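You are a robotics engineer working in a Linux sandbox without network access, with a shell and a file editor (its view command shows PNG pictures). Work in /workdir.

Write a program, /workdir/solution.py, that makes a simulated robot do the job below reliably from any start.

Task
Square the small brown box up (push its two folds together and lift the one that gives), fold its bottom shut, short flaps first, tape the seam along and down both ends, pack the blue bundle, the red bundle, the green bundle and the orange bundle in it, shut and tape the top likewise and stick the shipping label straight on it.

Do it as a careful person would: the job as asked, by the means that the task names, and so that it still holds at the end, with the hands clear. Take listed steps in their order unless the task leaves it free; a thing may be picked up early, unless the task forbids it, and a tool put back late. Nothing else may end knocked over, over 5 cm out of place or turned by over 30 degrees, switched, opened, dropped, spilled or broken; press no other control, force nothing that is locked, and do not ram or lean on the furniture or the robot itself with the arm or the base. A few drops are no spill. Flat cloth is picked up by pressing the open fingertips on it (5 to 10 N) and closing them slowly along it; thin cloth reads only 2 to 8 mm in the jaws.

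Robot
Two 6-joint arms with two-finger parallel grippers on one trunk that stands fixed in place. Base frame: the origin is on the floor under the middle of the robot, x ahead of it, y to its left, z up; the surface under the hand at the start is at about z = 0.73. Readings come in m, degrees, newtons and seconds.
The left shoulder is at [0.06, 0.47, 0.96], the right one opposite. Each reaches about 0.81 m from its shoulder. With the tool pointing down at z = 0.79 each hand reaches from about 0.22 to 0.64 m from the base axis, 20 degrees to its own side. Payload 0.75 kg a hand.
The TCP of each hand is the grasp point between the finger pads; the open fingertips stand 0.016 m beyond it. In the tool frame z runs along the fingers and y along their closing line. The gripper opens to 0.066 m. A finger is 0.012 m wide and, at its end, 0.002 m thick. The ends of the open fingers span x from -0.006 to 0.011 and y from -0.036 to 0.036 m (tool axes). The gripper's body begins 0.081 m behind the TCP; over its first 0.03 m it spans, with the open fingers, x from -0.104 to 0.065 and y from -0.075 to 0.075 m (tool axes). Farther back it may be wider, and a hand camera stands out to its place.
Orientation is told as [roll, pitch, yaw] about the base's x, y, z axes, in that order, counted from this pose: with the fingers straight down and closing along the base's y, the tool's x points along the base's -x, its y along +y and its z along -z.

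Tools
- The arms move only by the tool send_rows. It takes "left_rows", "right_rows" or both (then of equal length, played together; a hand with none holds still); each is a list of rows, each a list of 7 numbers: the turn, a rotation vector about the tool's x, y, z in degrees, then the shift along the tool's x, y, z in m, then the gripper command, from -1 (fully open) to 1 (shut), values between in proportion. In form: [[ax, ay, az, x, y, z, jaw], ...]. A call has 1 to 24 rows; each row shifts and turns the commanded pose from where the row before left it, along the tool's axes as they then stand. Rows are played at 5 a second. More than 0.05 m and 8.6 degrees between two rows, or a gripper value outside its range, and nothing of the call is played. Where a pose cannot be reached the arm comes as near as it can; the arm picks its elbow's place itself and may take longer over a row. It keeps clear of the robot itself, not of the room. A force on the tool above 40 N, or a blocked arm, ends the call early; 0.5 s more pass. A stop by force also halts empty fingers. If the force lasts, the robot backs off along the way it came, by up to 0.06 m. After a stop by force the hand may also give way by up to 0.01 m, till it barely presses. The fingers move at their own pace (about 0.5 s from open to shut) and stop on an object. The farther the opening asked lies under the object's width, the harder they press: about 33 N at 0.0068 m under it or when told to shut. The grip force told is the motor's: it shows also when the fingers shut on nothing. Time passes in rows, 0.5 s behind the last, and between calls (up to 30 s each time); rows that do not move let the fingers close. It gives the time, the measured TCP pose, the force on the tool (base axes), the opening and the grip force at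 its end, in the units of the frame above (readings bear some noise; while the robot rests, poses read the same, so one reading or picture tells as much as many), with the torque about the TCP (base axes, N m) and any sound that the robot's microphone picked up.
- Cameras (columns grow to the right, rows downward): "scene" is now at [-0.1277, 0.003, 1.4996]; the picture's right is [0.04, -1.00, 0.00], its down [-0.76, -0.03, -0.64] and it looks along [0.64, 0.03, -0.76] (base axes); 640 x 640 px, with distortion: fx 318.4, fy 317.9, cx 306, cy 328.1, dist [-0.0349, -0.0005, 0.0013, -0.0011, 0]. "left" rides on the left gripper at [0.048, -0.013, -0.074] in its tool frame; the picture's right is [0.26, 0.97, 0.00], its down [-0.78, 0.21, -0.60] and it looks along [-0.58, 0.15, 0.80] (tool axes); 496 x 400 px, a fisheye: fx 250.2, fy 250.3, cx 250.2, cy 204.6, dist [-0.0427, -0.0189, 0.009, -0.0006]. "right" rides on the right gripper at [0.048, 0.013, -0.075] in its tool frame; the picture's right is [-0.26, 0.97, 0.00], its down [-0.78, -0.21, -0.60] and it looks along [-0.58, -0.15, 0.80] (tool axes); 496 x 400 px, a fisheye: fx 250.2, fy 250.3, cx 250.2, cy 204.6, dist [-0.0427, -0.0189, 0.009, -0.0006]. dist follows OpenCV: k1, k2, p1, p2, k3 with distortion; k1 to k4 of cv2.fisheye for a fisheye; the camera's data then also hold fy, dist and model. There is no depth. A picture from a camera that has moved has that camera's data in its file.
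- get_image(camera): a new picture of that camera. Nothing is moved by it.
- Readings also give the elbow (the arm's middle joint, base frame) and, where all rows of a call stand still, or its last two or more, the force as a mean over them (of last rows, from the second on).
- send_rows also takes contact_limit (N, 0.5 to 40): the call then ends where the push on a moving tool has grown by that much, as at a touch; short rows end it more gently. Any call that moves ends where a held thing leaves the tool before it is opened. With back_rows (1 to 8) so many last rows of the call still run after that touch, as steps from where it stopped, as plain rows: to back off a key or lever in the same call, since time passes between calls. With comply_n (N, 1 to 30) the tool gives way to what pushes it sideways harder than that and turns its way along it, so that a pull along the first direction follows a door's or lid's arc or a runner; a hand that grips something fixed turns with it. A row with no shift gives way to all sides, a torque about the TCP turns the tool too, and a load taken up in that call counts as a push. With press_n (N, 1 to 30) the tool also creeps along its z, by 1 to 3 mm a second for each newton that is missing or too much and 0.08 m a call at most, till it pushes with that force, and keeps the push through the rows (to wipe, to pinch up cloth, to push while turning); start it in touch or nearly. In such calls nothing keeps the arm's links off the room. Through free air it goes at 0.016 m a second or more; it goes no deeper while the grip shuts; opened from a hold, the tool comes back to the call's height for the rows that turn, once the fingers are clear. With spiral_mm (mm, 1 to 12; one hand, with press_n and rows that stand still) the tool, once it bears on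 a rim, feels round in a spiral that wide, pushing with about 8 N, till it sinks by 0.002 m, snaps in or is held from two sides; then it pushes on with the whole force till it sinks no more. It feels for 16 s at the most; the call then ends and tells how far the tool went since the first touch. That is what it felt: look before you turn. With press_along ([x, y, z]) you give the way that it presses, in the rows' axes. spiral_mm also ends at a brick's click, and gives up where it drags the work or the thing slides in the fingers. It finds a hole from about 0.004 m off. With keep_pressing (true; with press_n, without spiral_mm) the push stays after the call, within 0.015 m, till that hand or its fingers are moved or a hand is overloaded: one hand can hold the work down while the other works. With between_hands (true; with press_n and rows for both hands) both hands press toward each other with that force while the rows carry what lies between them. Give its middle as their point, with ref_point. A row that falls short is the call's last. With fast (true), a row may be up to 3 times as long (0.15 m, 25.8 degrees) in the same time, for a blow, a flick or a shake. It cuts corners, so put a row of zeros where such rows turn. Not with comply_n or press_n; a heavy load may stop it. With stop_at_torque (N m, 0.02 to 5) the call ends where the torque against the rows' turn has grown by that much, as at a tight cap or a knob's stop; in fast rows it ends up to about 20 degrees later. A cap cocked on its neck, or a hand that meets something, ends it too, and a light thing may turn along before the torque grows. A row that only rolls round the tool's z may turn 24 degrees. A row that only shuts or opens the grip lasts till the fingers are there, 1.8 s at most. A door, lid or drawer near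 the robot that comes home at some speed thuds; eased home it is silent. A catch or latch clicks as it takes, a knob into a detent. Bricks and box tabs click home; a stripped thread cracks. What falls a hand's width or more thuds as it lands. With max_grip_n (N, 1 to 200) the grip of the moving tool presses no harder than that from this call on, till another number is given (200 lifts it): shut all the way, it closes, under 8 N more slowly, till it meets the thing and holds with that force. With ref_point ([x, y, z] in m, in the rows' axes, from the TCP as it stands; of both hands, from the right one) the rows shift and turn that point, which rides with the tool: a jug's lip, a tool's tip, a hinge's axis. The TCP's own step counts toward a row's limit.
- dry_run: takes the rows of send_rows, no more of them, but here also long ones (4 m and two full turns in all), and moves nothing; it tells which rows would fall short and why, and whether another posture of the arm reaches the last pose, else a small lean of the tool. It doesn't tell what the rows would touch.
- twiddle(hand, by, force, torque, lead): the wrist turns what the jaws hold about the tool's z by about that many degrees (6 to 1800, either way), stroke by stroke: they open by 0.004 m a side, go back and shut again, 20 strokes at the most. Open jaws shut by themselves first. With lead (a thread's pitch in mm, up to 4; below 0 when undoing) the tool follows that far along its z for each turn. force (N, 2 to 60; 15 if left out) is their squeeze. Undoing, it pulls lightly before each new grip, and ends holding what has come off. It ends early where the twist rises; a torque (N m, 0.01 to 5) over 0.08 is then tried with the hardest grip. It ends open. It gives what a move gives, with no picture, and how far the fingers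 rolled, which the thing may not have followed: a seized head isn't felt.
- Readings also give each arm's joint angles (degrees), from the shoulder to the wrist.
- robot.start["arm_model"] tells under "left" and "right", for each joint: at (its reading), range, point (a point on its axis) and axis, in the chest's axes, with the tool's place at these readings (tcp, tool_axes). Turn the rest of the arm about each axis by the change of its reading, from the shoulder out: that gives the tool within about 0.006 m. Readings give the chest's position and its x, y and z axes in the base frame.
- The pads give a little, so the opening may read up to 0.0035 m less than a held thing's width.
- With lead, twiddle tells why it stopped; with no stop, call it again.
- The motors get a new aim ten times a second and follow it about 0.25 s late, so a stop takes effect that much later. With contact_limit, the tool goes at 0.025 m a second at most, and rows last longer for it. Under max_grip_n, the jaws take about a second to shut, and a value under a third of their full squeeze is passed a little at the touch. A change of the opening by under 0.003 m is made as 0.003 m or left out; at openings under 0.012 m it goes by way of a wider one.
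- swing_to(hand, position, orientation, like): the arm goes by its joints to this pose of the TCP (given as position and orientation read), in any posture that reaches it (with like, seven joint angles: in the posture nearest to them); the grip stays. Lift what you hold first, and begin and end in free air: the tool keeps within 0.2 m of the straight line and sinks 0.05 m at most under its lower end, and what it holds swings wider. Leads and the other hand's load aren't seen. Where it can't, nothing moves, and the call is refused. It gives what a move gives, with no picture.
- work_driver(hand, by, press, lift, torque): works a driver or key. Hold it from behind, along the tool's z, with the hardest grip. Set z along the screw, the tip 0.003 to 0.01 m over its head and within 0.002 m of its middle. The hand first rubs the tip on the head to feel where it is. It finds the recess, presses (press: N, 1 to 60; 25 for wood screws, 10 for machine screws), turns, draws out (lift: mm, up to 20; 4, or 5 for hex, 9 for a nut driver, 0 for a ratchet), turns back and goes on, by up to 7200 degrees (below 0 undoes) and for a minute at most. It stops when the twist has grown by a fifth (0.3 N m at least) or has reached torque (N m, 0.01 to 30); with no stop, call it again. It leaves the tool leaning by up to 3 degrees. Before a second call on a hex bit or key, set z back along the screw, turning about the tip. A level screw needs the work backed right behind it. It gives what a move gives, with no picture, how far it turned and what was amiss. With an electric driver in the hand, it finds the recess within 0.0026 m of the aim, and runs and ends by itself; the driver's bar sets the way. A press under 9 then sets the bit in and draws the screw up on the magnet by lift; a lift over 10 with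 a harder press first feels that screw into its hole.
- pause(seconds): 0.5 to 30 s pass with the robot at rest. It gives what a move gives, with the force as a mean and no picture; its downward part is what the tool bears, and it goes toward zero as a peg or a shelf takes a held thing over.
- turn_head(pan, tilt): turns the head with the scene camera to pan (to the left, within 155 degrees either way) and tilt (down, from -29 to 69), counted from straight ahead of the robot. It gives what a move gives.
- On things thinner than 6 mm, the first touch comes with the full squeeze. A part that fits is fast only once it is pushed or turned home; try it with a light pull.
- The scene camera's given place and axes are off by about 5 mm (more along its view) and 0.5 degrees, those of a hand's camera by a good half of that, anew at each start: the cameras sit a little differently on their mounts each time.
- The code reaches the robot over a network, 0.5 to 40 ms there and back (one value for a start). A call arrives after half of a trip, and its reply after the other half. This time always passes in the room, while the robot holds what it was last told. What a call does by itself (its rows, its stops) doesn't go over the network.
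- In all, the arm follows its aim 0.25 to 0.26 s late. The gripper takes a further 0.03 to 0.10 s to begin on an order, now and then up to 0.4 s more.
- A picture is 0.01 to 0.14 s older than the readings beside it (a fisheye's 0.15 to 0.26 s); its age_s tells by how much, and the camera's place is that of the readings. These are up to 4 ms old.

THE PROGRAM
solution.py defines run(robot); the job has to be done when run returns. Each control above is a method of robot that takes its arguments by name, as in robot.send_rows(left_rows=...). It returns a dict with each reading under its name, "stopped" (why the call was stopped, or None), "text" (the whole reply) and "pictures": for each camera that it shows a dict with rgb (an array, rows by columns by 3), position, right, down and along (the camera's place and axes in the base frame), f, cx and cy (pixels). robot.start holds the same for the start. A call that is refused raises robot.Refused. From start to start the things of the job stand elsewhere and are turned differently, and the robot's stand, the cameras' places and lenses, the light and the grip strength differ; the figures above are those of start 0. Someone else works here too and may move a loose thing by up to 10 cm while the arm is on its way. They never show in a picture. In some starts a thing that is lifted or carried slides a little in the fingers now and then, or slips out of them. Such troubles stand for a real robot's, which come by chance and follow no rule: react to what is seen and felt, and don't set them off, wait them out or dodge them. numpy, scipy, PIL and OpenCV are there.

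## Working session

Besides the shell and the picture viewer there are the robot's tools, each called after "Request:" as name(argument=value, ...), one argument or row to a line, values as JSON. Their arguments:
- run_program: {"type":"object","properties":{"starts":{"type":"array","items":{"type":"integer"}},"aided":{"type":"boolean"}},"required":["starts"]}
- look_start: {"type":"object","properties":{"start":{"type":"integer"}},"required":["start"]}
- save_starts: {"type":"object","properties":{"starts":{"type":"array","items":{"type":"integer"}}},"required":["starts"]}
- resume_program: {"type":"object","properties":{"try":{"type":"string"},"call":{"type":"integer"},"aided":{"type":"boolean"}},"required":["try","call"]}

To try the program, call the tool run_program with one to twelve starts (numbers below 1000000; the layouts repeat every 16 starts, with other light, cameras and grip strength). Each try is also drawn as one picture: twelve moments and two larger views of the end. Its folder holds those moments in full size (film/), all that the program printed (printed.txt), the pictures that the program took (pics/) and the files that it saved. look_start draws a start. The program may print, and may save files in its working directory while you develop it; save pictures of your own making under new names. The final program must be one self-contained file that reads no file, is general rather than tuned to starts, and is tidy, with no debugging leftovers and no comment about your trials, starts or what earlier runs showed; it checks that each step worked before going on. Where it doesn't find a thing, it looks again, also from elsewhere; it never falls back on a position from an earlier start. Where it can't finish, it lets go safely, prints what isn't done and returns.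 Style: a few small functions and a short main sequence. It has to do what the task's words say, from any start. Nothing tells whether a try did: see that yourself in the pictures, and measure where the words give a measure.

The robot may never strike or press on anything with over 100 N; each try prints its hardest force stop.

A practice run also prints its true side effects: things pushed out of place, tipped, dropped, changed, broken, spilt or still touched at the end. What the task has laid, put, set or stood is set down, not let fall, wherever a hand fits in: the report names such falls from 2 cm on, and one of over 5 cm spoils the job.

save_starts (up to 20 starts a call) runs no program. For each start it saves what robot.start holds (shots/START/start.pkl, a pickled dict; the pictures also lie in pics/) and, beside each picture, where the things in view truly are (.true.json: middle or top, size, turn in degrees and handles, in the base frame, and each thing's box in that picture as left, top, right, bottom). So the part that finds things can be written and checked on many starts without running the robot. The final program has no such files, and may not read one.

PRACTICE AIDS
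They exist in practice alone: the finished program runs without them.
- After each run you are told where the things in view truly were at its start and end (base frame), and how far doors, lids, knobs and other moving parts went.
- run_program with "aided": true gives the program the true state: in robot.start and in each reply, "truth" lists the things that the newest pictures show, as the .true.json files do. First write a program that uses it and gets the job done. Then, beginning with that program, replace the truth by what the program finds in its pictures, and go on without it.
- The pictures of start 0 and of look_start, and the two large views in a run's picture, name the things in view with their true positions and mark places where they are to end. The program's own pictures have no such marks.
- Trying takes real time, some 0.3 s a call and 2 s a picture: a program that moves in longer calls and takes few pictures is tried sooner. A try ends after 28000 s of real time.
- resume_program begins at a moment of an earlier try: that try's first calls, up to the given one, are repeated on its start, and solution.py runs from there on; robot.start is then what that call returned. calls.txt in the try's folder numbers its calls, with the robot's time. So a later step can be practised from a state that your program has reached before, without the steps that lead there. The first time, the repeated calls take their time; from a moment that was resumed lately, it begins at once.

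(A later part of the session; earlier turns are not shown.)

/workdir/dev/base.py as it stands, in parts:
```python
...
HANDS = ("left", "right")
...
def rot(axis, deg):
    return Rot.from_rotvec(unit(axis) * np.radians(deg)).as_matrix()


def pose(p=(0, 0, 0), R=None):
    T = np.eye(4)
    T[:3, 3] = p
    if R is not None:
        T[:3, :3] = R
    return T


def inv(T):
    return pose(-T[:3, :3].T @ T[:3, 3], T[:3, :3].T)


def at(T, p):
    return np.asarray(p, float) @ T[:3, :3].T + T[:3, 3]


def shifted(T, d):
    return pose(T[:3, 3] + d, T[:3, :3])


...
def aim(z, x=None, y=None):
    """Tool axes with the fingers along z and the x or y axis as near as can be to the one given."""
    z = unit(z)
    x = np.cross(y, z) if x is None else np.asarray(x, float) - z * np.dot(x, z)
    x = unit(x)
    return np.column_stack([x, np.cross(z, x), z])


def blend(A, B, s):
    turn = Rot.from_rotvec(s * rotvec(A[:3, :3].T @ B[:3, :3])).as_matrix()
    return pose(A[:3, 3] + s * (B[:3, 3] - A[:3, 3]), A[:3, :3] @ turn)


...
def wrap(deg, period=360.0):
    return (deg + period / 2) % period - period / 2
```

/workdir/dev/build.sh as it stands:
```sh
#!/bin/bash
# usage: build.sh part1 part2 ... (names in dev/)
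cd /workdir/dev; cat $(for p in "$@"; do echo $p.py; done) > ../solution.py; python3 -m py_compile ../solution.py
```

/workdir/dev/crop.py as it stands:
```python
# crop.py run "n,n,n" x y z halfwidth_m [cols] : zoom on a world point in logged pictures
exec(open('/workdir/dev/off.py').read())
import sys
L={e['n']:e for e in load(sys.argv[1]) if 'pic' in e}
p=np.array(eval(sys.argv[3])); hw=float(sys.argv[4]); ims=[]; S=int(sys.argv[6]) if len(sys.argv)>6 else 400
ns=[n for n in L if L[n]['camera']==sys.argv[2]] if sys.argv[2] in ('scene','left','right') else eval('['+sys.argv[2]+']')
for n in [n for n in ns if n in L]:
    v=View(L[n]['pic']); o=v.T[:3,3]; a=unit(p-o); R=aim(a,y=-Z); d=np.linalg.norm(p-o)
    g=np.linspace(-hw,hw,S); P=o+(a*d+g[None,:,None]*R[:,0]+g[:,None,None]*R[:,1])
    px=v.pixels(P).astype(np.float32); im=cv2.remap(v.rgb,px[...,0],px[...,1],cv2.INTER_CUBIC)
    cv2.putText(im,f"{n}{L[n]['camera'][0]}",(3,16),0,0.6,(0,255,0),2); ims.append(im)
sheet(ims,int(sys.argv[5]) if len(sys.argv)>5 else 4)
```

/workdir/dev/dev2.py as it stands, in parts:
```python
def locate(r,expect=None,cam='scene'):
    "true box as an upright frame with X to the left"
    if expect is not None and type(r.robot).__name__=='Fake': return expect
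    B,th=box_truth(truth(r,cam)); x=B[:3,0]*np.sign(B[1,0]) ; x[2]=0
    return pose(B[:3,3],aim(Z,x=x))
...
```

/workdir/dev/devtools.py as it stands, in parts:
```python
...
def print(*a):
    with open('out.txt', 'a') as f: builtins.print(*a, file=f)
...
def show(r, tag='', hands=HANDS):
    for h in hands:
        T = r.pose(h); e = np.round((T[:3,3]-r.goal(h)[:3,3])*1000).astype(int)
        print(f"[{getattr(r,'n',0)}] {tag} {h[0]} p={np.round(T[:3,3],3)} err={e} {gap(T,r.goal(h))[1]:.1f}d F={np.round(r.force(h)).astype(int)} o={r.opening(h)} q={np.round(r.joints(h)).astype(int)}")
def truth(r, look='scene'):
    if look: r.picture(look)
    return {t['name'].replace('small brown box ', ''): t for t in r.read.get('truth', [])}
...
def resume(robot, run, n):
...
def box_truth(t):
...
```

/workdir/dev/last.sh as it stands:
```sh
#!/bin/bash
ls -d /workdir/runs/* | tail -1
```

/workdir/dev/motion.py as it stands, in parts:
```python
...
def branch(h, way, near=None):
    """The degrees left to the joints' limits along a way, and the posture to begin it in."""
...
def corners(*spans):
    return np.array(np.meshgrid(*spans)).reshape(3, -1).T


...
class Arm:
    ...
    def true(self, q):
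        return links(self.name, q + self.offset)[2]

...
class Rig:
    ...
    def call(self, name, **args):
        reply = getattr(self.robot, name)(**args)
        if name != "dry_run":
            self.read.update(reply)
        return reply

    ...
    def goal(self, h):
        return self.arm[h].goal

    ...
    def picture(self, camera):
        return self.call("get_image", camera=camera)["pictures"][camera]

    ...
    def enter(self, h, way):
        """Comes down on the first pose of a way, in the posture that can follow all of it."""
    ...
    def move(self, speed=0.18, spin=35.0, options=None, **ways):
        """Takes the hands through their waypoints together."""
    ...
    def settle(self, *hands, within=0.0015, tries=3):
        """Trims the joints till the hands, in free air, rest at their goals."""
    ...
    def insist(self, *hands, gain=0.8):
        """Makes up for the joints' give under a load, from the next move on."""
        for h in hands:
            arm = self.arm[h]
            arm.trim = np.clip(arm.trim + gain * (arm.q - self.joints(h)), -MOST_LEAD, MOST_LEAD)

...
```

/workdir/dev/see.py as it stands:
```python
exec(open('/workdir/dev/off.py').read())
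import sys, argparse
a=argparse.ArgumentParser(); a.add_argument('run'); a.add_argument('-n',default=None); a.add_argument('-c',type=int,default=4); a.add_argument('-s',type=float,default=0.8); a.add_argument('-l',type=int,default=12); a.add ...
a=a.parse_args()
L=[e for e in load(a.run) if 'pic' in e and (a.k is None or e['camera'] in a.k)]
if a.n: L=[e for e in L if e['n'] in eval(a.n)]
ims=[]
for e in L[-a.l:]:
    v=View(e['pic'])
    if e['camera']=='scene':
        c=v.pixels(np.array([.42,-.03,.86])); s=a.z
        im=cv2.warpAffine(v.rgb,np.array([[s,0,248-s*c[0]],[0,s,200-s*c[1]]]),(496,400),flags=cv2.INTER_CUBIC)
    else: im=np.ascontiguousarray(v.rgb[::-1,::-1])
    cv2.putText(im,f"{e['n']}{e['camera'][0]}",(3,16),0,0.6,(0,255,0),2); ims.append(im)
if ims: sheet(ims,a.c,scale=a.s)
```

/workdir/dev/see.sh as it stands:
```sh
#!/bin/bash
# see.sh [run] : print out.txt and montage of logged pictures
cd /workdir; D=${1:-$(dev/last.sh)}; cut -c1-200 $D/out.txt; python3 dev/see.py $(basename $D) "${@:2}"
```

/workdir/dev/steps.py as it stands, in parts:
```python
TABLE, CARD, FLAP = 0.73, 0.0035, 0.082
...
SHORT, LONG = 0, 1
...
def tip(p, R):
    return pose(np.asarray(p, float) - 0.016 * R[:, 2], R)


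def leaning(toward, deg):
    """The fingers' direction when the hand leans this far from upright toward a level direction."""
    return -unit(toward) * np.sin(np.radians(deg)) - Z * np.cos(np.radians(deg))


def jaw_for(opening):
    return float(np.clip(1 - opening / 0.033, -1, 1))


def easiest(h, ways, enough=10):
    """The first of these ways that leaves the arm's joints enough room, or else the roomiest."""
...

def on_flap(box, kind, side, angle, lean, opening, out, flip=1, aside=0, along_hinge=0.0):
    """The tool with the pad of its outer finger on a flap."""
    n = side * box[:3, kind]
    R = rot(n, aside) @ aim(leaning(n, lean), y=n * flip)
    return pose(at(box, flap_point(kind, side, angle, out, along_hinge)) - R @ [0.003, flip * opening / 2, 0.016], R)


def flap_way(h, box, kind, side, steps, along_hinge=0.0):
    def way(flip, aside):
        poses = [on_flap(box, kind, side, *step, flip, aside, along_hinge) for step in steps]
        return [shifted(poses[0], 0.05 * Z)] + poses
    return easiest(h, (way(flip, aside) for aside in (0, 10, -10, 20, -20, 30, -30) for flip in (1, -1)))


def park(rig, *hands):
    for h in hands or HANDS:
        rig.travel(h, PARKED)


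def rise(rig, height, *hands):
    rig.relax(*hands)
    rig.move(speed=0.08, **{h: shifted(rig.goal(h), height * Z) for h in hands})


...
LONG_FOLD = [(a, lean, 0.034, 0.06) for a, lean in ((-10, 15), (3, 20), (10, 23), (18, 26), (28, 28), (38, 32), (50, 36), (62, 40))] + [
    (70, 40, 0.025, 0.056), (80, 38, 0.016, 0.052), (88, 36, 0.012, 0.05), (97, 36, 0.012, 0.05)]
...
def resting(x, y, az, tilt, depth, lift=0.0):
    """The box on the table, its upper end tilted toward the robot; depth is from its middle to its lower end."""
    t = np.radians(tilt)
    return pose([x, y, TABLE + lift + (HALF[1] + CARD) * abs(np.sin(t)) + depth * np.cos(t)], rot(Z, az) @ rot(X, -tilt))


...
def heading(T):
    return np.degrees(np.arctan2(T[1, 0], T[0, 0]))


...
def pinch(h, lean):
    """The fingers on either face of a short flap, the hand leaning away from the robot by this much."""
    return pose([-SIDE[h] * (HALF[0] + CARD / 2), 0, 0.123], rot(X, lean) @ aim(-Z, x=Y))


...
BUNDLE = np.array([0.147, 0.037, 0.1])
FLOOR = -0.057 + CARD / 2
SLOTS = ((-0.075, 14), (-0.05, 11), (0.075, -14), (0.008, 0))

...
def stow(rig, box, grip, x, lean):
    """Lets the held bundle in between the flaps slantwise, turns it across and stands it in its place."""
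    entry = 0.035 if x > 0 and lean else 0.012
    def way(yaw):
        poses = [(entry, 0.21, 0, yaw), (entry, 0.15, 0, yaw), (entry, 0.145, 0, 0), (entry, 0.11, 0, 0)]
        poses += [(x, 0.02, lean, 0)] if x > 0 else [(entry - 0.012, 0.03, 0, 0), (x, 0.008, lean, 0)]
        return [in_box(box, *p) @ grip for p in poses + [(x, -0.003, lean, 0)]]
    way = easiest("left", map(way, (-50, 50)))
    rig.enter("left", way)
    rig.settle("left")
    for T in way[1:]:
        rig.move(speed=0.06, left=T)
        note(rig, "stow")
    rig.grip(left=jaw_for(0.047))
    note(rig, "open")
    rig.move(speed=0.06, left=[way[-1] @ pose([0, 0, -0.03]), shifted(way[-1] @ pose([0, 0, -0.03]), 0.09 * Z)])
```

```bash
cd /workdir
cat >> dev/dev2.py <<'EOF'
OFF15=dict(left=[-.32,-.19,-.27,-.15,2.15,-1.73],right=[-.08,-.05,-.3,-.97,1.95,4.13])
def cal15(r):
    for h in HANDS:
        a=r.arm[h]; a.offset=np.array(OFF15[h]); a.goal=a.true(a.q)
def bundles(t): return {k.split()[0]:v for k,v in t.items() if 'bundle' in k}
def note(r,tag=''):
    try:
        t=truth(r); B,th=box_truth(t); box=pose(B[:3,3],aim(Z,x=B[:3,0]*np.sign(B[1,0])))
        a=sorted((''.join(w[0] for w in k.split()[:2]).replace('bb','Bb').replace('bt','Bt'), round(v['now'])) for k, v in t.items() if 'flap' in k and (('top' in k)==(B[2,2]>0) or abs(B[2,2])<.7))
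        print(f"[{r.n}] {tag.split('[')[0]} {np.round(B[:3,3],3)} az{heading(box):.0f}",f"Z={np.round(B[:3,2],2)}" if abs(B[2,2])<.999 else '',f'th{th}' if abs(th-88)>3 else '',' '.join(f'{k}{v}' for k,v in a),*[f"{h[0]}{np.round((r.pose(h)[:3,3]-r.goal(h)[:3,3])*1000).astype(int)}" for h in HANDS],
          *[f"{k[0]}{np.round(at(inv(box),v['centre'])*1000).astype(int)}y{wrap(v['yaw']-heading(box)-90,180):.0f}t{v['tilt']}" for k,v in bundles(t).items() if np.linalg.norm(v['centre'][:2]-B[:2,3])<0.13 and tag.startswith(('stow','open','done'))])
    except Exception as e: print(tag,'no box',e)
EOF
python3 - <<'EOF'
s=open('/workdir/dev/steps.py').read()
s=s.replace("""    entry = 0.035 if x > 0 and lean else 0.012
""","""    entry = 0.01
""").replace("""        poses += [(x, 0.02, lean, 0)] if x > 0 else [(entry - 0.012, 0.03, 0, 0), (x, 0.008, lean, 0)]
""","""        poses += [(x, 0.02, lean, 0)] if x > 0 else [(0, 0.03, 0, 0), (x, 0.008, lean, 0)]
""").replace("(-0.05, 11)","(-0.052, 11)")
open('/workdir/dev/steps.py','w').write(s)
EOF
cat > dev/e31.py <<'EOF'
def run(robot):
    r = resume(robot,'056',465); want=resting(.349,.038,85,0,.0645); cal15(r)
    seen={'blue':(.291,.351,-101),'red':(.401,.338,-85),'green':(.484,.33,-79),'orange':(.586,.354,112)}
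    grip=pose([-0.008,0,0.05],aim(leaning(X,14),x=X))
    for name,(x,lean) in zip(seen,SLOTS):
        box=locate(r,want); b=seen[name]
        def way(k):
            T=pose([b[0],b[1],0.78],rot(Z,b[2]+k))@grip
            return [shifted(T,0.05*Z),T,shifted(T,0.2*Z)]
        w=easiest('left',map(way,sorted((0,180),key=lambda k:np.cos(np.radians(b[2]+k))-0.3*np.sin(np.radians(b[2]+k)))))
        r.grip(left=-1); r.enter('left',w); r.settle('left'); r.move(speed=0.06,left=w[1]); r.grip(left=1)
        r.move(speed=0.08,left=shifted(w[1],0.04*Z)); r.call('pause',seconds=0.5); t=truth(r,'left'); show(r,'lifted',['left']); print(bundles(t).get(name)['centre'],at(r.pose('left')@inv(grip),[0,0,0]))
        r.arm['left'].held=at(inv(grip),corners(*np.outer(BUNDLE/2,[-1,1])))
        stow(r,box,grip,x,lean); r.arm['left'].held=np.zeros((0,3))
        r.picture('left'); park(r,'left'); note(r,'done')
EOF
dev/build.sh base motion devtools steps dev2 e31; python3 dev/fake.py 056 465
```

```text
dry ok: calls 150 time 130
```

Request:
resume_program(
  try="056_start15",
  call=465,
  aided=true,
)

```text
start 15: the program ran to its end; ended at 590 s after 150 calls; force stops 0; side effects: none; picture: runs/059_start15/film.png
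truly, at the start (base frame, m): small brown box middle [0.446, 0.022, 0.732], turned -90.0 degrees; blue bundle middle [0.291, 0.351, 0.78], turned -101.0 degrees; small brown box inside top [0.391, 0.022, 0.816], turned -90.0 degrees; red bundle middle [0.411, 0.281, 0.78], turned -86.0 degrees; green bundle middle [0.484, 0.33, 0.78], turned -79.0 degrees; orange bundle middle [0.586, 0.354, 0.78], turned 112.0 degrees; shipping label middle [0.521, -0.34, 0.805], turned -90.0 degrees; small brown box left bottom flap middle [0.347, 0.05, 0.739], turned to 0.0 degrees (shut 90.0, open 0.0); small brown box front bottom flap middle [0.343, 0.022, 0.732], turned to 0.0 degrees (shut 90.0, open 0.0); small brown box left wall middle [0.446, 0.05, 0.739], turned to 2.0 degrees (shut 90.0, open 0.0); small brown box back bottom flap middle [0.343, -0.142, 0.741], turned to 0.0 degrees (shut 90.0, open 0.0); small brown box back wall middle [0.446, -0.142, 0.741], turned to 178.0 degrees (shut 90.0, open 0.0); small brown box left top flap middle [0.545, 0.05, 0.739], turned to 0.0 degrees (shut 90.0, open 0.0); small brown box front top flap middle [0.549, 0.022, 0.732], turned to 0.0 degrees (shut 90.0, open 0.0); small brown box back top flap middle [0.549, -0.142, 0.741], turned to 0.0 degrees (shut 90.0, open 0.0); leaflet middle [0.735, -0.06, 0.863], turned -90.0 degrees
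truly, at the end (base frame, m): small brown box middle [0.434, 0.034, 0.792], turned -95.0 degrees; blue bundle middle [0.345, -0.052, 0.787], turned -3.0 degrees; red bundle middle [0.349, -0.015, 0.787], turned -3.0 degrees; green bundle middle [0.356, 0.108, 0.787], turned -4.0 degrees; orange bundle middle [0.347, 0.044, 0.784], turned 176.0 degrees; shipping label middle [0.521, -0.34, 0.805], turned -90.0 degrees; small brown box left top flap middle [0.358, 0.15, 0.891], turned to -0.6 degrees (shut 90.0, open 0.0); small brown box right top flap middle [0.341, -0.073, 0.891], turned to 0.9 degrees (shut 90.0, open 0.0); small brown box left wall middle [0.358, 0.149, 0.792], turned to 87.7 degrees (shut 90.0, open 0.0); small brown box back top flap middle [0.266, 0.041, 0.895], turned to 1.0 degrees (shut 90.0, open 0.0); small brown box front top flap middle [0.433, 0.034, 0.895], turned to 1.1 degrees (shut 90.0, open 0.0); label feeder middle [0.547, -0.34, 0.767], turned -90.0 degrees; red tape gun middle [0.465, -0.488, 0.759], turned 2.0 degrees; small brown box right wall middle [0.34, -0.074, 0.792], turned to 87.7 degrees (shut 90.0, open 0.0); small brown box left bottom flap middle [0.357, 0.107, 0.736], turned to 89.9 degrees (shut 90.0, open 0.0); small brown box back wall middle [0.265, 0.041, 0.792], turned to 92.3 degrees (shut 90.0, open 0.0)
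truly, parts that move: small brown box left bottom flap turns from 90 (shut) to 0 (open) degrees: 0 at the start, 0 to 90 on the way, 89.9 at the end; small brown box front bottom flap turns from 90 (shut) to 0 (open) degrees: 0 at the start, 0 to 90.2 on the way, 90.2 at the end; small brown box left wall turns from 90 (shut) to 0 (open) degrees: 2 at the start, 2 to 87.7 on the way, 87.7 at the end; small brown box back bottom flap turns from 90 (shut) to 0 (open) degrees: 0 at the start, 0 to 90.2 on the way, 90.2 at the end; small brown box back wall turns from 90 (shut) to 0 (open) degrees: 178 at the start, 92.3 to 178 on the way, 92.3 at the end; small brown box left top flap turns from 90 (shut) to 0 (open) degrees: 0 at the start, -0.6 to 0 on the way, -0.6 at the end; small brown box front top flap turns from 90 (shut) to 0 (open) degrees: 0 at the start, 0 to 1.1 on the way, 1.1 at the end; small brown box back top flap turns from 90 (shut) to 0 (open) degrees: 0 at the start, 0 to 1 on the way, 1 at the end
```

```bash
cd /workdir; dev/see.sh "" -l 8 -s 0.6 -c 4 -k left | cut -c1-170
```

```text
[477] lifted l p=[0.287 0.343 0.865] err=[-3  0 -5] 0.9d F=[-1 -1 -8] o=0.0364 q=[ 19  -5 139  19  45 -94]
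[0.292, 0.35, 0.817] [0.2879 0.3513 0.8153]
[485] stow [0.349 0.037 0.792] az85   Bt1 ft1 lt-1 rt1 l[3 2 0] r[-2 -1  0] b[ 12  -7 146]y-49t0
[487] stow [0.349 0.037 0.792] az85   Bt1 ft1 lt-1 rt1 l[0 1 1] r[-2 -1  0] b[ 11  -4 143]y1t1
[489] stow [0.349 0.037 0.792] az85   Bt1 ft1 lt-1 rt1 l[0 0 3] r[-2 -1  0] b[ 10  -4 109]y1t1
[491] stow [0.349 0.037 0.792] az85   Bt1 ft1 lt-1 rt1 l[ 1 -1  3] r[-2 -1  0] b[-1 -5 30]y1t1
[493] stow [0.349 0.037 0.792] az85   Bt1 ft1 lt-1 rt1 l[-1  1  1] r[-2 -1  0] b[-62  -1   9]y1t14
[495] stow [0.349 0.037 0.792] az85   Bt1 ft1 lt-1 rt1 l[0 0 3] r[-2 -1  0] b[-62  -3   0]y1t14
[498] open [0.349 0.037 0.792] az85   Bt1 ft1 lt-1 rt1 l[-1 -1  3] r[-2 -1  0] b[-67  -2  -2]y1t10
[503] done [0.349 0.038 0.792] az85   Bt1 ft1 lt-1 rt1 l[1 0 1] r[-2 -1  0] b[-76  -2  -5]y1t0
[514] lifted l p=[0.4   0.333 0.866] err=[-1  3 -4] 1.0d F=[ 1  1 -8] o=0.0364 q=[ 15  11 118  17  47 -79]
[0.403, 0.341, 0.817] [0.399  0.3413 0.8165]
[522] stow [0.349 0.037 0.792] az85   Bt1 ft1 lt-1 rt1 l[ 2 -1  5] r[-2 -1  1] b[-76  -2  -5]y1t0 r[ 11  -6 151]y-49t0
[524] stow [0.349 0.037 0.792] az85   Bt1 ft1 lt-1 rt1 l[0 0 2] r[-2 -1  1] b[-76  -2  -5]y1t0 r[ 10  -3 143]y1t1
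[526] stow [0.349 0.037 0.792] az85   Bt1 ft1 lt-1 rt1 l[ 1 -1  3] r[-2 -1  1] b[-76  -2  -5]y1t0 r[  9  -4 108]y1t0
[528] stow [0.349 0.037 0.792] az85   Bt1 ft1 lt-1 rt1 l[ 2 -1  1] r[-2 -1  1] b[-76  -2  -5]y1t0 r[-1 -4 26]y1t0
[530] stow [0.349 0.038 0.792] az85   Bt1 ft1 lt-1 rt1 l[2 0 3] r[-2 -1  1] b[-88  -3  -5]y1t0 r[-41  -3   9]y1t11
[532] stow [0.349 0.038 0.792] az85   Bt1 ft1 lt-1 rt1 l[ 2 -1  3] r[-2 -1  1] b[-89  -3  -5]y1t0 r[-42  -4  -1]y1t11
[535] open [0.349 0.038 0.792] az85   Bt1 ft1 lt-1 rt1 l[ 2 -1  3] r[-2 -2  1] b[-89  -3  -5]y1t0 r[-46  -3  -3]y1t7
[540] done [0.349 0.038 0.792] az85   Bt1 ft1 lt-1 rt1 l[0 0 1] r[-2 -2  1] b[-90  -3  -5]y2t0 r[-52  -4  -5]y2t0
[554] lifted l p=[0.485 0.322 0.867] err=[ 0 -1 -3] 0.6d F=[ 0  0 -8] o=0.0364 q=[ 14  23  98  16  53 -72]
[0.486, 0.331, 0.816] [0.4833 0.3297 0.817 ]
[561] stow [0.349 0.038 0.792] az85   Bt1 ft1 lt-1 rt1 l[1 1 2] r[-3 -2  1] b[-90  -3  -5]y2t0 r[-52  -4  -5]y2t0 g[ 14  -2 147]y-49t2
[563] stow [0.349 0.038 0.792] az85   Bt1 ft1 lt-1 rt1 l[1 1 2] r[-3 -2  1] b[-90  -3  -5]y2t0 r[-52  -4  -5]y2t0 g[ 11  -1 143]y-0t2
[565] stow [0.349 0.038 0.792] az85   Bt1 ft1 lt-1 rt1 l[1 0 3] r[-3 -2  1] b[-90  -3  -5]y2t0 r[-52  -4  -5]y2t0 g[ 10  -1 109]y-0t2
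[567] stow [0.349 0.038 0.792] az85   Bt1 ft1 lt-1 rt1 l[ 0 -1  3] r[-3 -2  1] b[-90  -3  -5]y2t0 r[-52  -4  -5]y2t0 g[60  0 21]y1t12
[569] stow [0.349 0.038 0.792] az85   Bt1 ft1 lt-1 rt1 l[ 1 -1  3] r[-3 -2  1] b[-90  -3  -5]y2t0 r[-52  -4  -5]y2t0 g[60 -1 -1]y1t12
[572] open [0.349 0.038 0.792] az85   Bt1 ft1 lt-1 rt1 l[1 0 3] r[-3 -2  1] b[-90  -3  -5]y2t0 r[-52  -4  -5]y2t0 g[64 -1 -3]y1t8
[577] done [0.349 0.038 0.792] az85   Bt1 ft1 lt-1 rt1 l[0 0 1] r[-3 -2  1] b[-90  -3  -5]y2t0 r[-52  -4  -5]y2t0 g[71 -1 -5]y1t0
[591] lifted l p=[0.585 0.345 0.863] err=[-4 -1 -7] 1.1d F=[ 1 -1 -9] o=0.0364 q=[  9  39  71  13  63 -63]
[0.583, 0.356, 0.813] [0.5813 0.3531 0.8136]
[599] stow [0.349 0.038 0.792] az85   Bt1 ft1 lt-1 rt1 l[1 0 5] r[-3 -2  1] b[-90  -3  -5]y2t0 r[-52  -4  -5]y2t0 g[71 -1 -5]y1t0 o[ 16  -1 151]y-49t0
[601] stow [0.349 0.038 0.792] az85   Bt1 ft1 lt-1 rt1 l[0 0 1] r[-3 -2  1] b[-90  -3  -5]y2t0 r[-52  -4  -5]y2t0 g[71 -1 -5]y1t0 o[ 10   2 142]y1t0
[603] stow [0.349 0.038 0.792] az85   Bt1 ft1 lt-1 rt1 l[ 1 -2  2] r[-3 -2  1] b[-90  -3  -5]y2t0 r[-52  -4  -5]y2t0 g[71 -1 -5]y1t0 o[  8   1 108]y1t0
[605] stow [0.349 0.038 0.792] az85   Bt1 ft1 lt-1 rt1 l[ 0 -1  2] r[-3 -2  1] b[-90  -3  -5]y2t0 r[-52  -4  -5]y2t0 g[71 -1 -5]y1t0 o[ 6  3 18]y1t0
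[607] stow [0.349 0.038 0.792] az85   Bt1 ft1 lt-1 rt1 l[ 0 -1  1] r[-3 -2  1] b[-90  -3  -5]y2t0 r[-52  -4  -5]y2t0 g[71 -1 -5]y1t0 o[ 6  3 -5]y1t0
[610] open [0.349 0.038 0.792] az85   Bt1 ft1 lt-1 rt1 l[ 0 -1  1] r[-3 -2  1] b[-90  -3  -5]y2t0 r[-52  -4  -5]y2t0 g[71 -1 -5]y1t0 o[ 6  3 -8]y1t0
[615] done [0.349 0.038 0.792] az85   Bt1 ft1 lt-1 rt1 l[0 0 0] r[-3 -2  1] b[-90  -3  -5]y2t0 r[-52  -4  -5]y2t0 g[71 -1 -5]y1t0 o[ 6  3 -8]y1t0
```

```bash
cd /workdir
cat > dev/e32.py <<'EOF'
def shift_open_box(rig, box, goal, weight):
    way = [box] + [shifted(blend(box, goal, s), 0.008 * Z) for s in (0, 0.5, 1)] + [goal]
    def course(h, lean, flip):
        G = pinch(h, lean) @ pose(R=rot(Z, flip))
        return [box @ G @ pose([0, 0, -0.05])] + [B @ G for B in way]
    ways = {h: easiest(h, (course(h, lean * k, flip) for lean in (0, 12, 24) for k in (1, -1) for flip in (0, 180))) for h in HANDS}
    rig.grip(left=-1, right=-1)
    for h in HANDS:
        rig.enter(h, ways[h]); print(h,branch(h,ways[h]))
    rig.settle(*HANDS)
    rig.move(speed=0.06, **{h: w[1] for h, w in ways.items()})
    rig.grip(left=1, right=1)
    for i in range(2, 6):
        for h in HANDS:
            rig.arm[h].load = weight / 2 * Z * (i < 5)
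        rig.move(speed=0.02 if i in (2,5) else 0.08, **{h: w[i] for h, w in ways.items()}); note(rig,'carry')
    rig.grip(left=0, right=0)
    rise(rig, 0.045, *HANDS)
def run(robot):
    r = resume(robot,'059',615); box=locate(r,resting(.349,.038,85,0,.0645)); goal=resting(.38,-.08,143,0,.0645)
    shift_open_box(r,box,goal,10); park(r); note(r,'done'); box=locate(r,goal)
    L=[(a,l,0.066,0.062) for a,l in ((-10,20),(5,22),(12,24),(20,25),(30,25),(45,22),(62,16),(75,10),(86,5),(96,0))]
    R=[(a,l,o,u) for a,l,o,u in ((-10,20,.034,.062),(5,22,.034,.062),(12,24,.034,.062),(20,26,.034,.062),(30,28,.034,.062),(45,32,.034,.06),(62,36,.034,.06),(75,36,.025,.056),(86,36,.016,.052),(96,36,.012,.05))]
    ways={}
    for h,side,steps,y in (('left',1,L,-0.04),('right',-1,R,0.04)):
        for flip in (1,-1):
            w=[on_flap(box,SHORT,side,*s,flip,0,y) for s in steps]; w=[shifted(w[0],0.05*Z)]+w
            print(h,flip,np.round(w[-1][:3,0]@box[:3,:3],2),branch(h,w))
            if w[-1][:3,0]@box[:3,1]*y<0: ways[h]=w
    r.mem['box']=box
EOF
dev/build.sh base motion devtools steps dev2 e32; python3 dev/fake.py 059 615; cat /tmp/fake/out.txt | cut -c1-150
```

```text
dry ok: calls 28 time 25
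left (np.float64(30.47734264084952), array([47.0282, 16.9278, 85.0055,  0.    , 78.0667, 42.0282]))
right (np.float64(33.881027844262675), array([54.8544, 26.3951, 70.2185,  0.    , 83.3865, 59.8544]))
[629] carry [0.349 0.038 0.792] az85   Bt1 ft1 lt-1 rt1 l[ 6 -4 21] r[ 5  4 24]
[631] carry [0.349 0.038 0.792] az85   Bt1 ft1 lt-1 rt1 l[ 3 -5 11] r[ 7  1 12]
[633] carry [0.349 0.038 0.792] az85   Bt1 ft1 lt-1 rt1 l[ 2 -5 14] r[ 7 -1 13]
[635] carry [0.349 0.038 0.792] az85   Bt1 ft1 lt-1 rt1 l[ 0 -1  1] r[ 3 -4  1]
[643] done [0.349 0.038 0.792] az85   Bt1 ft1 lt-1 rt1 l[0 2 6] r[ 0 -2  6] b[-90  -3  -5]y2t0 r[-52  -4  -5]y2t0 g[71 -1 -5]y1t0 o[ 6  3 -8]y1t0
left 1 [0. 1. 0.] (-99.0, None)
left -1 [-0. -1.  0.] (-99.0, None)
right 1 [-0. -1.  0.] (np.float64(18.49185038328926), array([ 29.2364,  30.5675,  62.634 ,  18.3103,  94.8834, 156.5081]))
right -1 [0. 1. 0.] (np.float64(30.295619172215787), array([ 29.5084,  31.9061,  60.3713,  18.374 ,  95.675 , -22.9408]))
```

```bash
cd /workdir; python3 - <<'EOF'
s=open('dev/e32.py').read().split("    L=[(a,l")[0]
s+='''    R=[(a,l,0.066,0.062) for a,l in ((-10,20),(5,22),(12,24),(20,25),(30,25),(45,22),(62,16),(75,10),(86,5),(96,0))]
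    L=[(a,l,o,u) for a,l,o,u in ((-10,20,.034,.062),(5,22,.034,.062),(12,24,.034,.062),(20,26,.034,.062),(30,28,.034,.062),(45,32,.034,.06),(62,36,.034,.06),(75,36,.025,.056),(86,36,.016,.052),(96,36,.012,.05))]
    ways={}; jobs={'left':(1,L,-0.04),'right':(-1,R,0.04)}
    for h,(side,steps,y) in jobs.items():
        for flip in (1,-1):
            w=[on_flap(box,SHORT,side,*s,flip,0,y) for s in steps]; w=[shifted(w[0],0.05*Z)]+w
            if w[-1][:3,0]@box[:3,1]*y<0: ways[h]=w; print(h,flip,branch(h,w))
    r.mem['box']=box
    r.grip(**{h:jaw_for(j[1][0][2]) for h,j in jobs.items()})
    for h in HANDS: r.enter(h,ways[h])
    for i in range(len(R)):
        for h,(side,steps,y) in jobs.items():
            a=steps[i][0]; r.arm[h].jaw=jaw_for(steps[i][2]); r.arm[h].load=4.5*np.clip(a/15,0,1)*leaning(side*box[:3,0],90-a)
        r.move(speed=0.05,**{h:w[i+1] for h,w in ways.items()}); note(r,str(a))
        if a<80: r.insist(*HANDS,gain=0.5)
    span=tip(at(box,[0,0.04,0.057+CARD/2-0.008]),ways['right'][-1][:3,:3])
    r.arm['right'].load=-8*Z; r.move(speed=0.02,right=span); note(r,'span'); r.settle; r.picture('right'); r.picture('left')
    print(at(inv(box),r.pose('right')[:3,3]))
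    rise(r,0.1,'left'); note(r,'left off'); r.picture('right')
    w=flap_way('left',box,LONG,-1,LONG_FOLD); r.arm['left'].jaw=jaw_for(.034); r.enter('left',w)
    for i,(a,_,o,_) in enumerate(LONG_FOLD[:8],1):
        r.arm['left'].load=7*np.clip(a/15,0,1)*leaning(-box[:3,1],90-a)
        r.move(speed=0.05,left=w[i]); note(r,str(a)); r.insist('left',gain=0.5)
    rise(r,0.1,'right'); note(r,'right off')
'''
open('dev/e32.py','w').write(s)
EOF
dev/build.sh base motion devtools steps dev2 e32; python3 dev/fake.py 059 615; cat /tmp/fake/out.txt | grep -v az85 | cut -c1-150
```

```text
left (np.float64(30.47734264084952), array([47.0282, 16.9278, 85.0055,  0.    , 78.0667, 42.0282]))
right (np.float64(33.881027844262675), array([54.8544, 26.3951, 70.2185,  0.    , 83.3865, 59.8544]))
left 1 (np.float64(31.62377401159074), array([ 63.7301,  19.6189,  80.2458,  -9.9886,  62.4875, 119.9764]))
right 1 (np.float64(-0.3176370293255104), array([ 30.8201,  29.1034,  64.0351,  18.5219,  94.4435, 158.0334]))Traceback (most recent call last):
  File "/workdir/dev/fake.py", line 53, in <module>
    f=Fake(); G['run'](f); print('dry ok: calls',f.calls,'time',round(f.t))
              ~~~~~~~~^^^
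  File "/workdir/solution.py", line 761, in run
    for h in HANDS: r.enter(h,ways[h])
                    ~~~~~~~^^^^^^^^^^^
  File "/workdir/solution.py", line 288, in enter
    raise Failed(f"the {h} arm cannot follow its way")
<run_path>.Failed: the right arm cannot follow its way
```

```bash
cd /workdir; python3 - <<'EOF'
s=open('dev/steps.py').read()
s=s.replace("flip=1, aside=0, along_hinge=0.0):","flip=1, aside=0, along_hinge=0.0, yaw=0.0):").replace("    R = rot(n, aside) @ aim(leaning(n, lean), y=n * flip)\n    return pose(at(box, flap_point","    R = rot(Z, yaw) @ rot(n, aside) @ aim(leaning(n, lean), y=n * flip)\n    return pose(at(box, flap_point")
open('dev/steps.py','w').write(s)
s=open('dev/e32.py').read()
s=s.replace("flip,0,y) for","flip,0,y,11*(h=='right')) for").replace("(-1,R,0.04)","(-1,R,0.03)").replace("[0,0.04,0.057","[0,0.035,0.057").replace("143,0","145,0")
open('dev/e32.py','w').write(s)
EOF
dev/build.sh base motion devtools steps dev2 e32; python3 dev/fake.py 059 615; cat /tmp/fake/out.txt | grep -v az85 | cut -c1-150
```

```text
dry ok: calls 82 time 58
left (np.float64(29.990396979919133), array([47.0282, 16.9278, 85.0055,  0.    , 78.0667, 42.0282]))
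right (np.float64(32.99102121850591), array([54.8544, 26.3951, 70.2185,  0.    , 83.3865, 59.8544]))
left 1 (np.float64(27.90182493105283), array([ 64.5276,  19.9505,  79.7369, -10.8893,  63.1614, 122.9881]))
right 1 (np.float64(12.948296144764981), array([ 31.7649,  34.8028,  54.3523,  16.7965, 101.9028, 147.6516]))
[-0.0068  0.0343  0.0588]
```

Request:
resume_program(
  try="059_start15",
  call=615,
  aided=true,
)

```text
start 15: the program ran to its end; ended at 650 s after 83 calls; force stops 0; side effects: ship right top is still touched; ship front top is still touched; ship left top is still touched; picture: runs/060_start15/film.png
truly, at the start (base frame, m): small brown box middle [0.446, 0.022, 0.732], turned -90.0 degrees; blue bundle middle [0.291, 0.351, 0.78], turned -101.0 degrees; small brown box inside top [0.391, 0.022, 0.816], turned -90.0 degrees; red bundle middle [0.411, 0.281, 0.78], turned -86.0 degrees; green bundle middle [0.484, 0.33, 0.78], turned -79.0 degrees; orange bundle middle [0.586, 0.354, 0.78], turned 112.0 degrees; shipping label middle [0.521, -0.34, 0.805], turned -90.0 degrees; small brown box left bottom flap middle [0.347, 0.05, 0.739], turned to 0.0 degrees (shut 90.0, open 0.0); small brown box front bottom flap middle [0.343, 0.022, 0.732], turned to 0.0 degrees (shut 90.0, open 0.0); small brown box left wall middle [0.446, 0.05, 0.739], turned to 2.0 degrees (shut 90.0, open 0.0); small brown box back bottom flap middle [0.343, -0.142, 0.741], turned to 0.0 degrees (shut 90.0, open 0.0); small brown box back wall middle [0.446, -0.142, 0.741], turned to 178.0 degrees (shut 90.0, open 0.0); small brown box left top flap middle [0.545, 0.05, 0.739], turned to 0.0 degrees (shut 90.0, open 0.0); small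 brown box front top flap middle [0.549, 0.022, 0.732], turned to 0.0 degrees (shut 90.0, open 0.0); small brown box back top flap middle [0.549, -0.142, 0.741], turned to 0.0 degrees (shut 90.0, open 0.0); leaflet middle [0.735, -0.06, 0.863], turned -90.0 degrees
truly, at the end (base frame, m): small brown box middle [0.432, -0.012, 0.792], turned -36.0 degrees; red bundle middle [0.429, -0.109, 0.787], turned 54.0 degrees; green bundle middle [0.327, -0.039, 0.787], turned 53.0 degrees; orange bundle middle [0.377, -0.08, 0.783], turned -126.0 degrees; shipping label middle [0.521, -0.34, 0.805], turned -90.0 degrees; small brown box front top flap middle [0.43, -0.014, 0.895], turned to 4.4 degrees (shut 90.0, open 0.0); small brown box back top flap middle [0.336, -0.15, 0.895], turned to 0.6 degrees (shut 90.0, open 0.0); small brown box right top flap middle [0.44, -0.124, 0.844], turned to 97.6 degrees (shut 90.0, open 0.0); small brown box back wall middle [0.336, -0.151, 0.792], turned to 91.9 degrees (shut 90.0, open 0.0); small brown box left top flap middle [0.328, -0.038, 0.856], turned to 80.6 degrees (shut 90.0, open 0.0); small brown box right wall middle [0.474, -0.148, 0.792], turned to 88.1 degrees (shut 90.0, open 0.0); small brown box back bottom flap middle [0.361, -0.117, 0.732], turned to 90.0 degrees (shut 90.0, open 0.0); small brown box right bottom flap middle [0.439, -0.124, 0.735], turned to 89.7 degrees (shut 90.0, open 0.0); small brown box left wall middle [0.294, -0.015, 0.792], turned to 88.1 degrees (shut 90.0, open 0.0); small brown box front bottom flap middle [0.407, -0.046, 0.732], turned to 90.0 degrees (shut 90.0, open 0.0); label feeder middle [0.547, -0.34, 0.767], turned -90.0 degrees
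truly, parts that move: small brown box left bottom flap turns from 90 (shut) to 0 (open) degrees: 0 at the start, 0 to 90 on the way, 89.9 at the end; small brown box front bottom flap turns from 90 (shut) to 0 (open) degrees: 0 at the start, 0 to 90.2 on the way, 90 at the end; small brown box left wall turns from 90 (shut) to 0 (open) degrees: 2 at the start, 2 to 88.1 on the way, 88.1 at the end; small brown box back bottom flap turns from 90 (shut) to 0 (open) degrees: 0 at the start, 0 to 90.1 on the way, 90 at the end; small brown box back wall turns from 90 (shut) to 0 (open) degrees: 178 at the start, 91.9 to 178 on the way, 91.9 at the end; small brown box left top flap turns from 90 (shut) to 0 (open) degrees: 0 at the start, -0.6 to 92.6 on the way, 80.6 at the end; small brown box front top flap turns from 90 (shut) to 0 (open) degrees: 0 at the start, 0 to 4.4 on the way, 4.4 at the end; small brown box back top flap turns from 90 (shut) to 0 (open) degrees: 0 at the start, 0 to 1 on the way, 0.6 at the end
```

```bash
cd /workdir; dev/see.sh "" -n '[e["n"] for e in load("")if "pic" in e][-28:]' -l 0 >/dev/null 2>&1; dev/see.sh "" -l 12 -s 0.6 -c 4 | cut -c1-170
```

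```text
left (np.float64(29.990396979919147), array([47.1195, 17.0022, 85.3645,  0.    , 77.6334, 42.5663]))
right (np.float64(32.99102121850591), array([54.7086, 26.5064, 70.4999,  0.    , 82.9937, 59.2618]))
[629] carry [0.347 0.038 0.797] az85   Bt1 ft1 lt0 rt1 l[-1  0 -3] r[-2  0 -4]
[631] carry [ 0.366 -0.02   0.8  ] az114   Bt1 ft1 lt0 rt1 l[ 2  2 -1] r[ 0  0 -3]
[633] carry [ 0.383 -0.081  0.801] az143   Bt1 ft1 lt0 rt1 l[ 4  4 -1] r[ 1 -3 -3]
[635] carry [ 0.384 -0.081  0.792] az144   Bt1 ft1 lt1 rt-1 l[ 4  3 -4] r[ 2 -3 -3]
[643] done [ 0.384 -0.081  0.792] az144   Bt1 ft1 lt1 rt-1 l[0 1 0] r[0 0 1] b[-90  -3  -5]y1t0 r[-53  -3  -5]y1t0 g[71  0 -5]y0t0 o[ 6  3 -8]y0t0
left 1 (np.float64(30.96326362131515), array([ 63.6183,  20.3359,  79.6279, -10.1603,  62.4739, 120.5298]))
right 1 (np.float64(11.873009617293462), array([ 31.326 ,  34.4005,  55.5268,  16.929 , 100.885 , 148.3614]))
[652] -10 [ 0.384 -0.081  0.792] az144   Bt1 ft1 lt1 rt-1 l[-1 -1  2] r[0 0 1]
[654] 5 [ 0.384 -0.081  0.792] az144   Bt1 ft1 lt8 rt5 l[-2  1 -1] r[ 0 -1 -1]
[656] 12 [ 0.384 -0.081  0.792] az144   Bt1 ft1 lt16 rt12 l[-1  0 -1] r[ 0 -1  0]
[658] 20 [ 0.384 -0.081  0.792] az144   Bt1 ft1 lt24 rt21 l[-1  1 -1] r[-1 -1  0]
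[660] 30 [ 0.384 -0.081  0.792] az144   Bt1 ft1 lt34 rt26 l[-1  2 -2] r[ 3 -3  2]
[662] 45 [ 0.384 -0.081  0.792] az144   Bt1 ft1 lt50 rt45 l[ 0  1 -1] r[ 1 -2  1]
[664] 62 [ 0.384 -0.081  0.792] az144   Bt1 ft1 lt67 rt64 l[ 2  0 -1] r[ 1 -1 -1]
[666] 75 [ 0.384 -0.081  0.792] az144   Bt1 ft1 lt75 rt76 l[ 4 -2  5] r[ 2 -1  1]
[668] 86 [ 0.384 -0.081  0.792] az144   Bt1 ft1 lt88 rt88 l[2 0 1] r[ 2 -2  1]
[670] 96 [ 0.384 -0.081  0.792] az144   Bt1 ft1 lt92 rt98 l[ 3 -1  6] r[ 2 -1  2]
[672] span [ 0.384 -0.081  0.792] az144   Bt1 ft1 lt93 rt98 l[ 3 -1  5] r[ 11 -11   2]
[-0.0151  0.0374  0.0684]
[676] left off [ 0.384 -0.081  0.792] az144   Bt1 ft1 lt80 rt98 l[-2 -2  4] r[ 11 -11   2]
[682] -10 [ 0.384 -0.081  0.792] az144   Bt1 ft1 lt80 rt98 l[1 1 1] r[ 11 -11   2]
[684] 3 [ 0.384 -0.081  0.792] az144   Bt1 ft1 lt80 rt98 l[0 1 0] r[ 11 -11   2]
[686] 10 [ 0.384 -0.081  0.792] az144   Bt1 ft2 lt80 rt98 l[5 5 0] r[ 11 -11   2]
   NOTE 687 left hand out of reach, : row 1 (row 1: the arm would meet the other arm; short by 0.007 m and 1.0 degrees)
[688] 18 [ 0.384 -0.081  0.792] az144   Bt1 ft4 lt80 rt98 l[0 0 0] r[ 11 -11   2]
   NOTE 689 left hand out of reach, : row 1 (row 1: the arm would meet the other arm; short by 0.025 m and 3.0 degrees)
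[690] 28 [ 0.384 -0.081  0.792] az144   Bt1 ft4 lt80 rt98 l[0 0 0] r[ 11 -11   2]
   NOTE 691 left hand out of reach, : row 1 (row 1: the arm would meet the other arm; short by 0.028 m and 4.0 degrees)
[692] 38 [ 0.384 -0.081  0.792] az144   Bt1 ft4 lt81 rt98 l[0 0 0] r[ 11 -11   2]
   NOTE 693 left hand out of reach, : row 1 (row 1: the arm would meet the other arm; short by 0.025 m and 3.0 degrees)
[694] 50 [ 0.384 -0.081  0.792] az144   Bt1 ft4 lt81 rt98 l[0 0 0] r[ 11 -11   2]
   NOTE 695 left hand out of reach, : row 1 (row 1: the arm would meet the other arm; short by 0.022 m and 3.0 degrees)
[696] 62 [ 0.384 -0.081  0.792] az144   Bt1 ft4 lt81 rt98 l[0 0 0] r[ 11 -11   2]
   NOTE 697 right hand out of reach, : row 1 (row 1: the arm would meet the other arm; short by 0.028 m and 1.0 degrees)
[698] right off [ 0.384 -0.081  0.792] az144   Bt1 ft4 lt81 rt98 l[0 0 0] r[0 0 0]
```

```bash
cd /workdir
python3 dev/crop.py 060 670,672,673,674,676,677,686,696 0.38,-0.08,0.93 0.2 4 400
```

```text
(no output)
```

View /tmp/m.png

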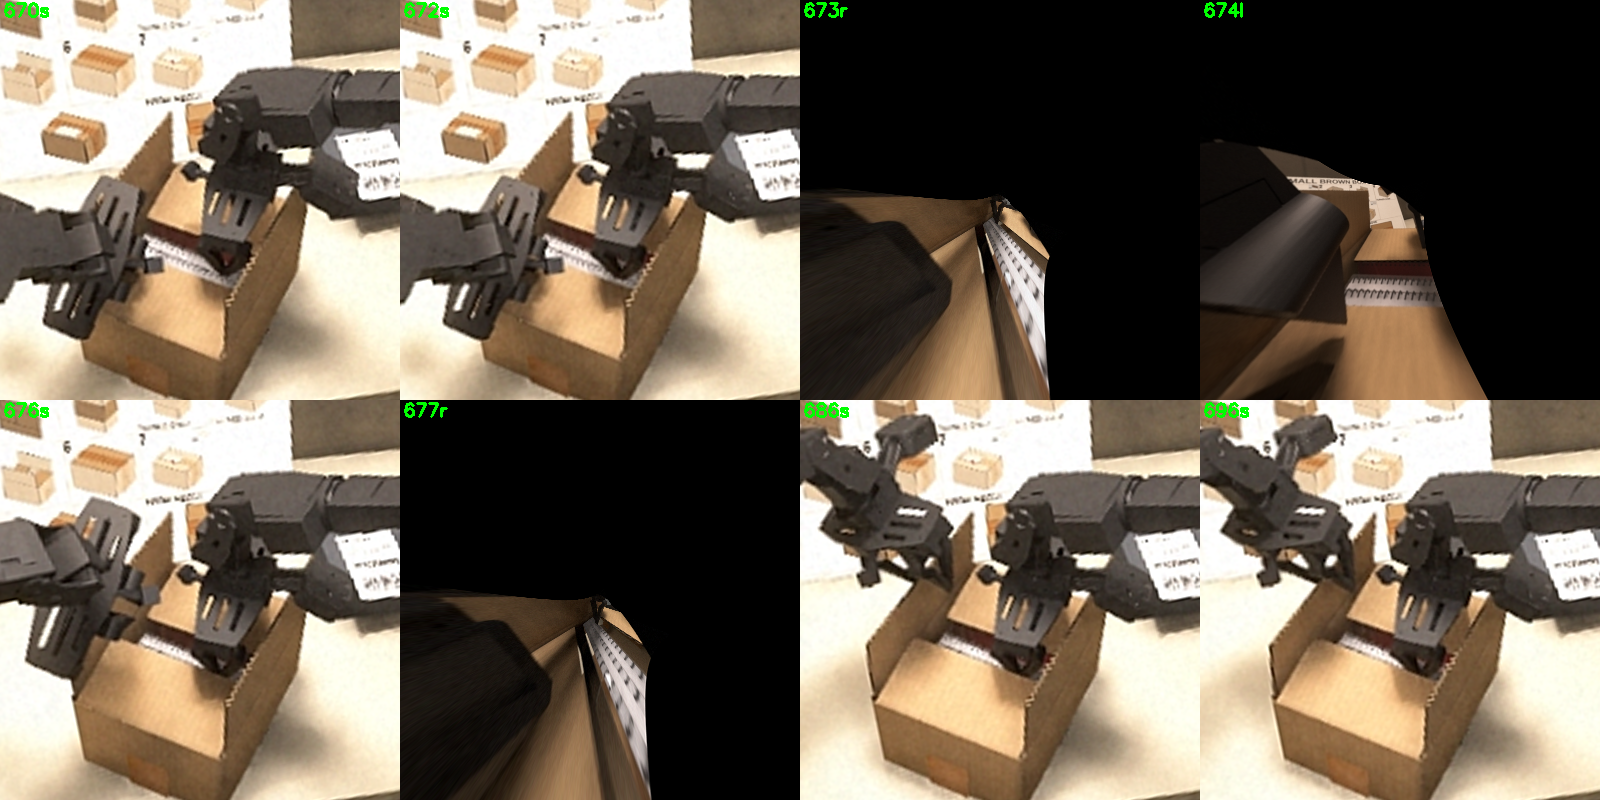

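```bash
cd /workdir; cat > dev/e33.py <<'EOF'
def run(robot):
    r = resume(robot,'060',670); box=r.mem['box']
    span=tip(at(box,[0,0.035,0.057+CARD/2-0.009]),r.goal('right')[:3,:3])
    r.arm['right'].load=-5*Z+3*box[:3,0]; r.arm['right'].trim*=0
    for k in range(4):
        r.move(speed=0.02,right=span); note(r,'span'); e=at(inv(box),r.pose('right')[:3,3]); print(e)
        if abs(e[0])<0.003: break
        r.arm['right'].load=r.arm['right'].load-np.clip(e[0]/0.005,-2,2)*box[:3,0]
    r.arm['right'].load=-9*Z; r.move(right=span); note(r,'pressed')
    rise(r,0.1,'left'); note(r,'left off')
    def way(flip,aside):
        w=[on_flap(box,LONG,-1,*s,flip,aside,0.07) for s in LONG_FOLD]; return [shifted(w[0],0.05*Z)]+w
    for f in (1,-1): w=way(f,-15); print(f,np.round(w[1][:3,:3].T@box[:3,:3],2)[[0,2]],branch('left',w))
    w=[w for w in (way(1,-15),way(-1,-15)) if w[1][:3,0]@box[:3,0]>0][0]
    r.arm['left'].jaw=jaw_for(.034); r.enter('left',w)
    for i,(a,_,o,_) in enumerate(LONG_FOLD[:8],1):
        r.arm['left'].load=7*np.clip(a/15,0,1)*leaning(-box[:3,1],90-a)
        r.move(speed=0.05,left=w[i]); note(r,str(a)); r.insist('left',gain=0.5)
    rise(r,0.1,'right'); note(r,'right off')
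    w2=flap_way('right',box,LONG,1,LONG_FOLD,-0.05); r.arm['right'].jaw=jaw_for(.034); r.enter('right',w2)
    for i,(a,_,o,_) in enumerate(LONG_FOLD,1):
        r.arm['right'].jaw=jaw_for(o); r.arm['right'].load=7*np.clip(a/15,0,1)*leaning(box[:3,1],90-a); ws=dict(right=w2[i])
        if i>8: ws['left']=w[i]; r.arm['left'].jaw=jaw_for(o); r.arm['left'].load=7*leaning(-box[:3,1],90-a)
        r.move(speed=0.05,**ws); note(r,str(a))
        if a<80: r.insist(*ws,gain=0.5)
    r.call('pause',seconds=15); rise(r,0.08,*HANDS); park(r); note(r,'done')
EOF
dev/build.sh base motion devtools steps dev2 e33; python3 dev/fake.py 060 670; cat /tmp/fake/out.txt | grep -v az144 | cut -c1-190
```

```text
dry ok: calls 65 time 54
[0.0123 0.0305 0.0684]
[0.0052 0.0307 0.0685]
[0.0015 0.0309 0.0686]
1 [[ 0.97 -0.   -0.26]
 [-0.25  0.26 -0.93]] (np.float64(34.553289726421745), array([50.3593, 25.1788, 72.0263, 12.1388, 65.1866,  8.5739]))
-1 [[-0.97  0.    0.26]
 [-0.25  0.26 -0.93]] (np.float64(7.182387950050497), array([  50.5283,   24.0388,   74.1538, -167.8176,  -64.186 ,    8.5249]))
```

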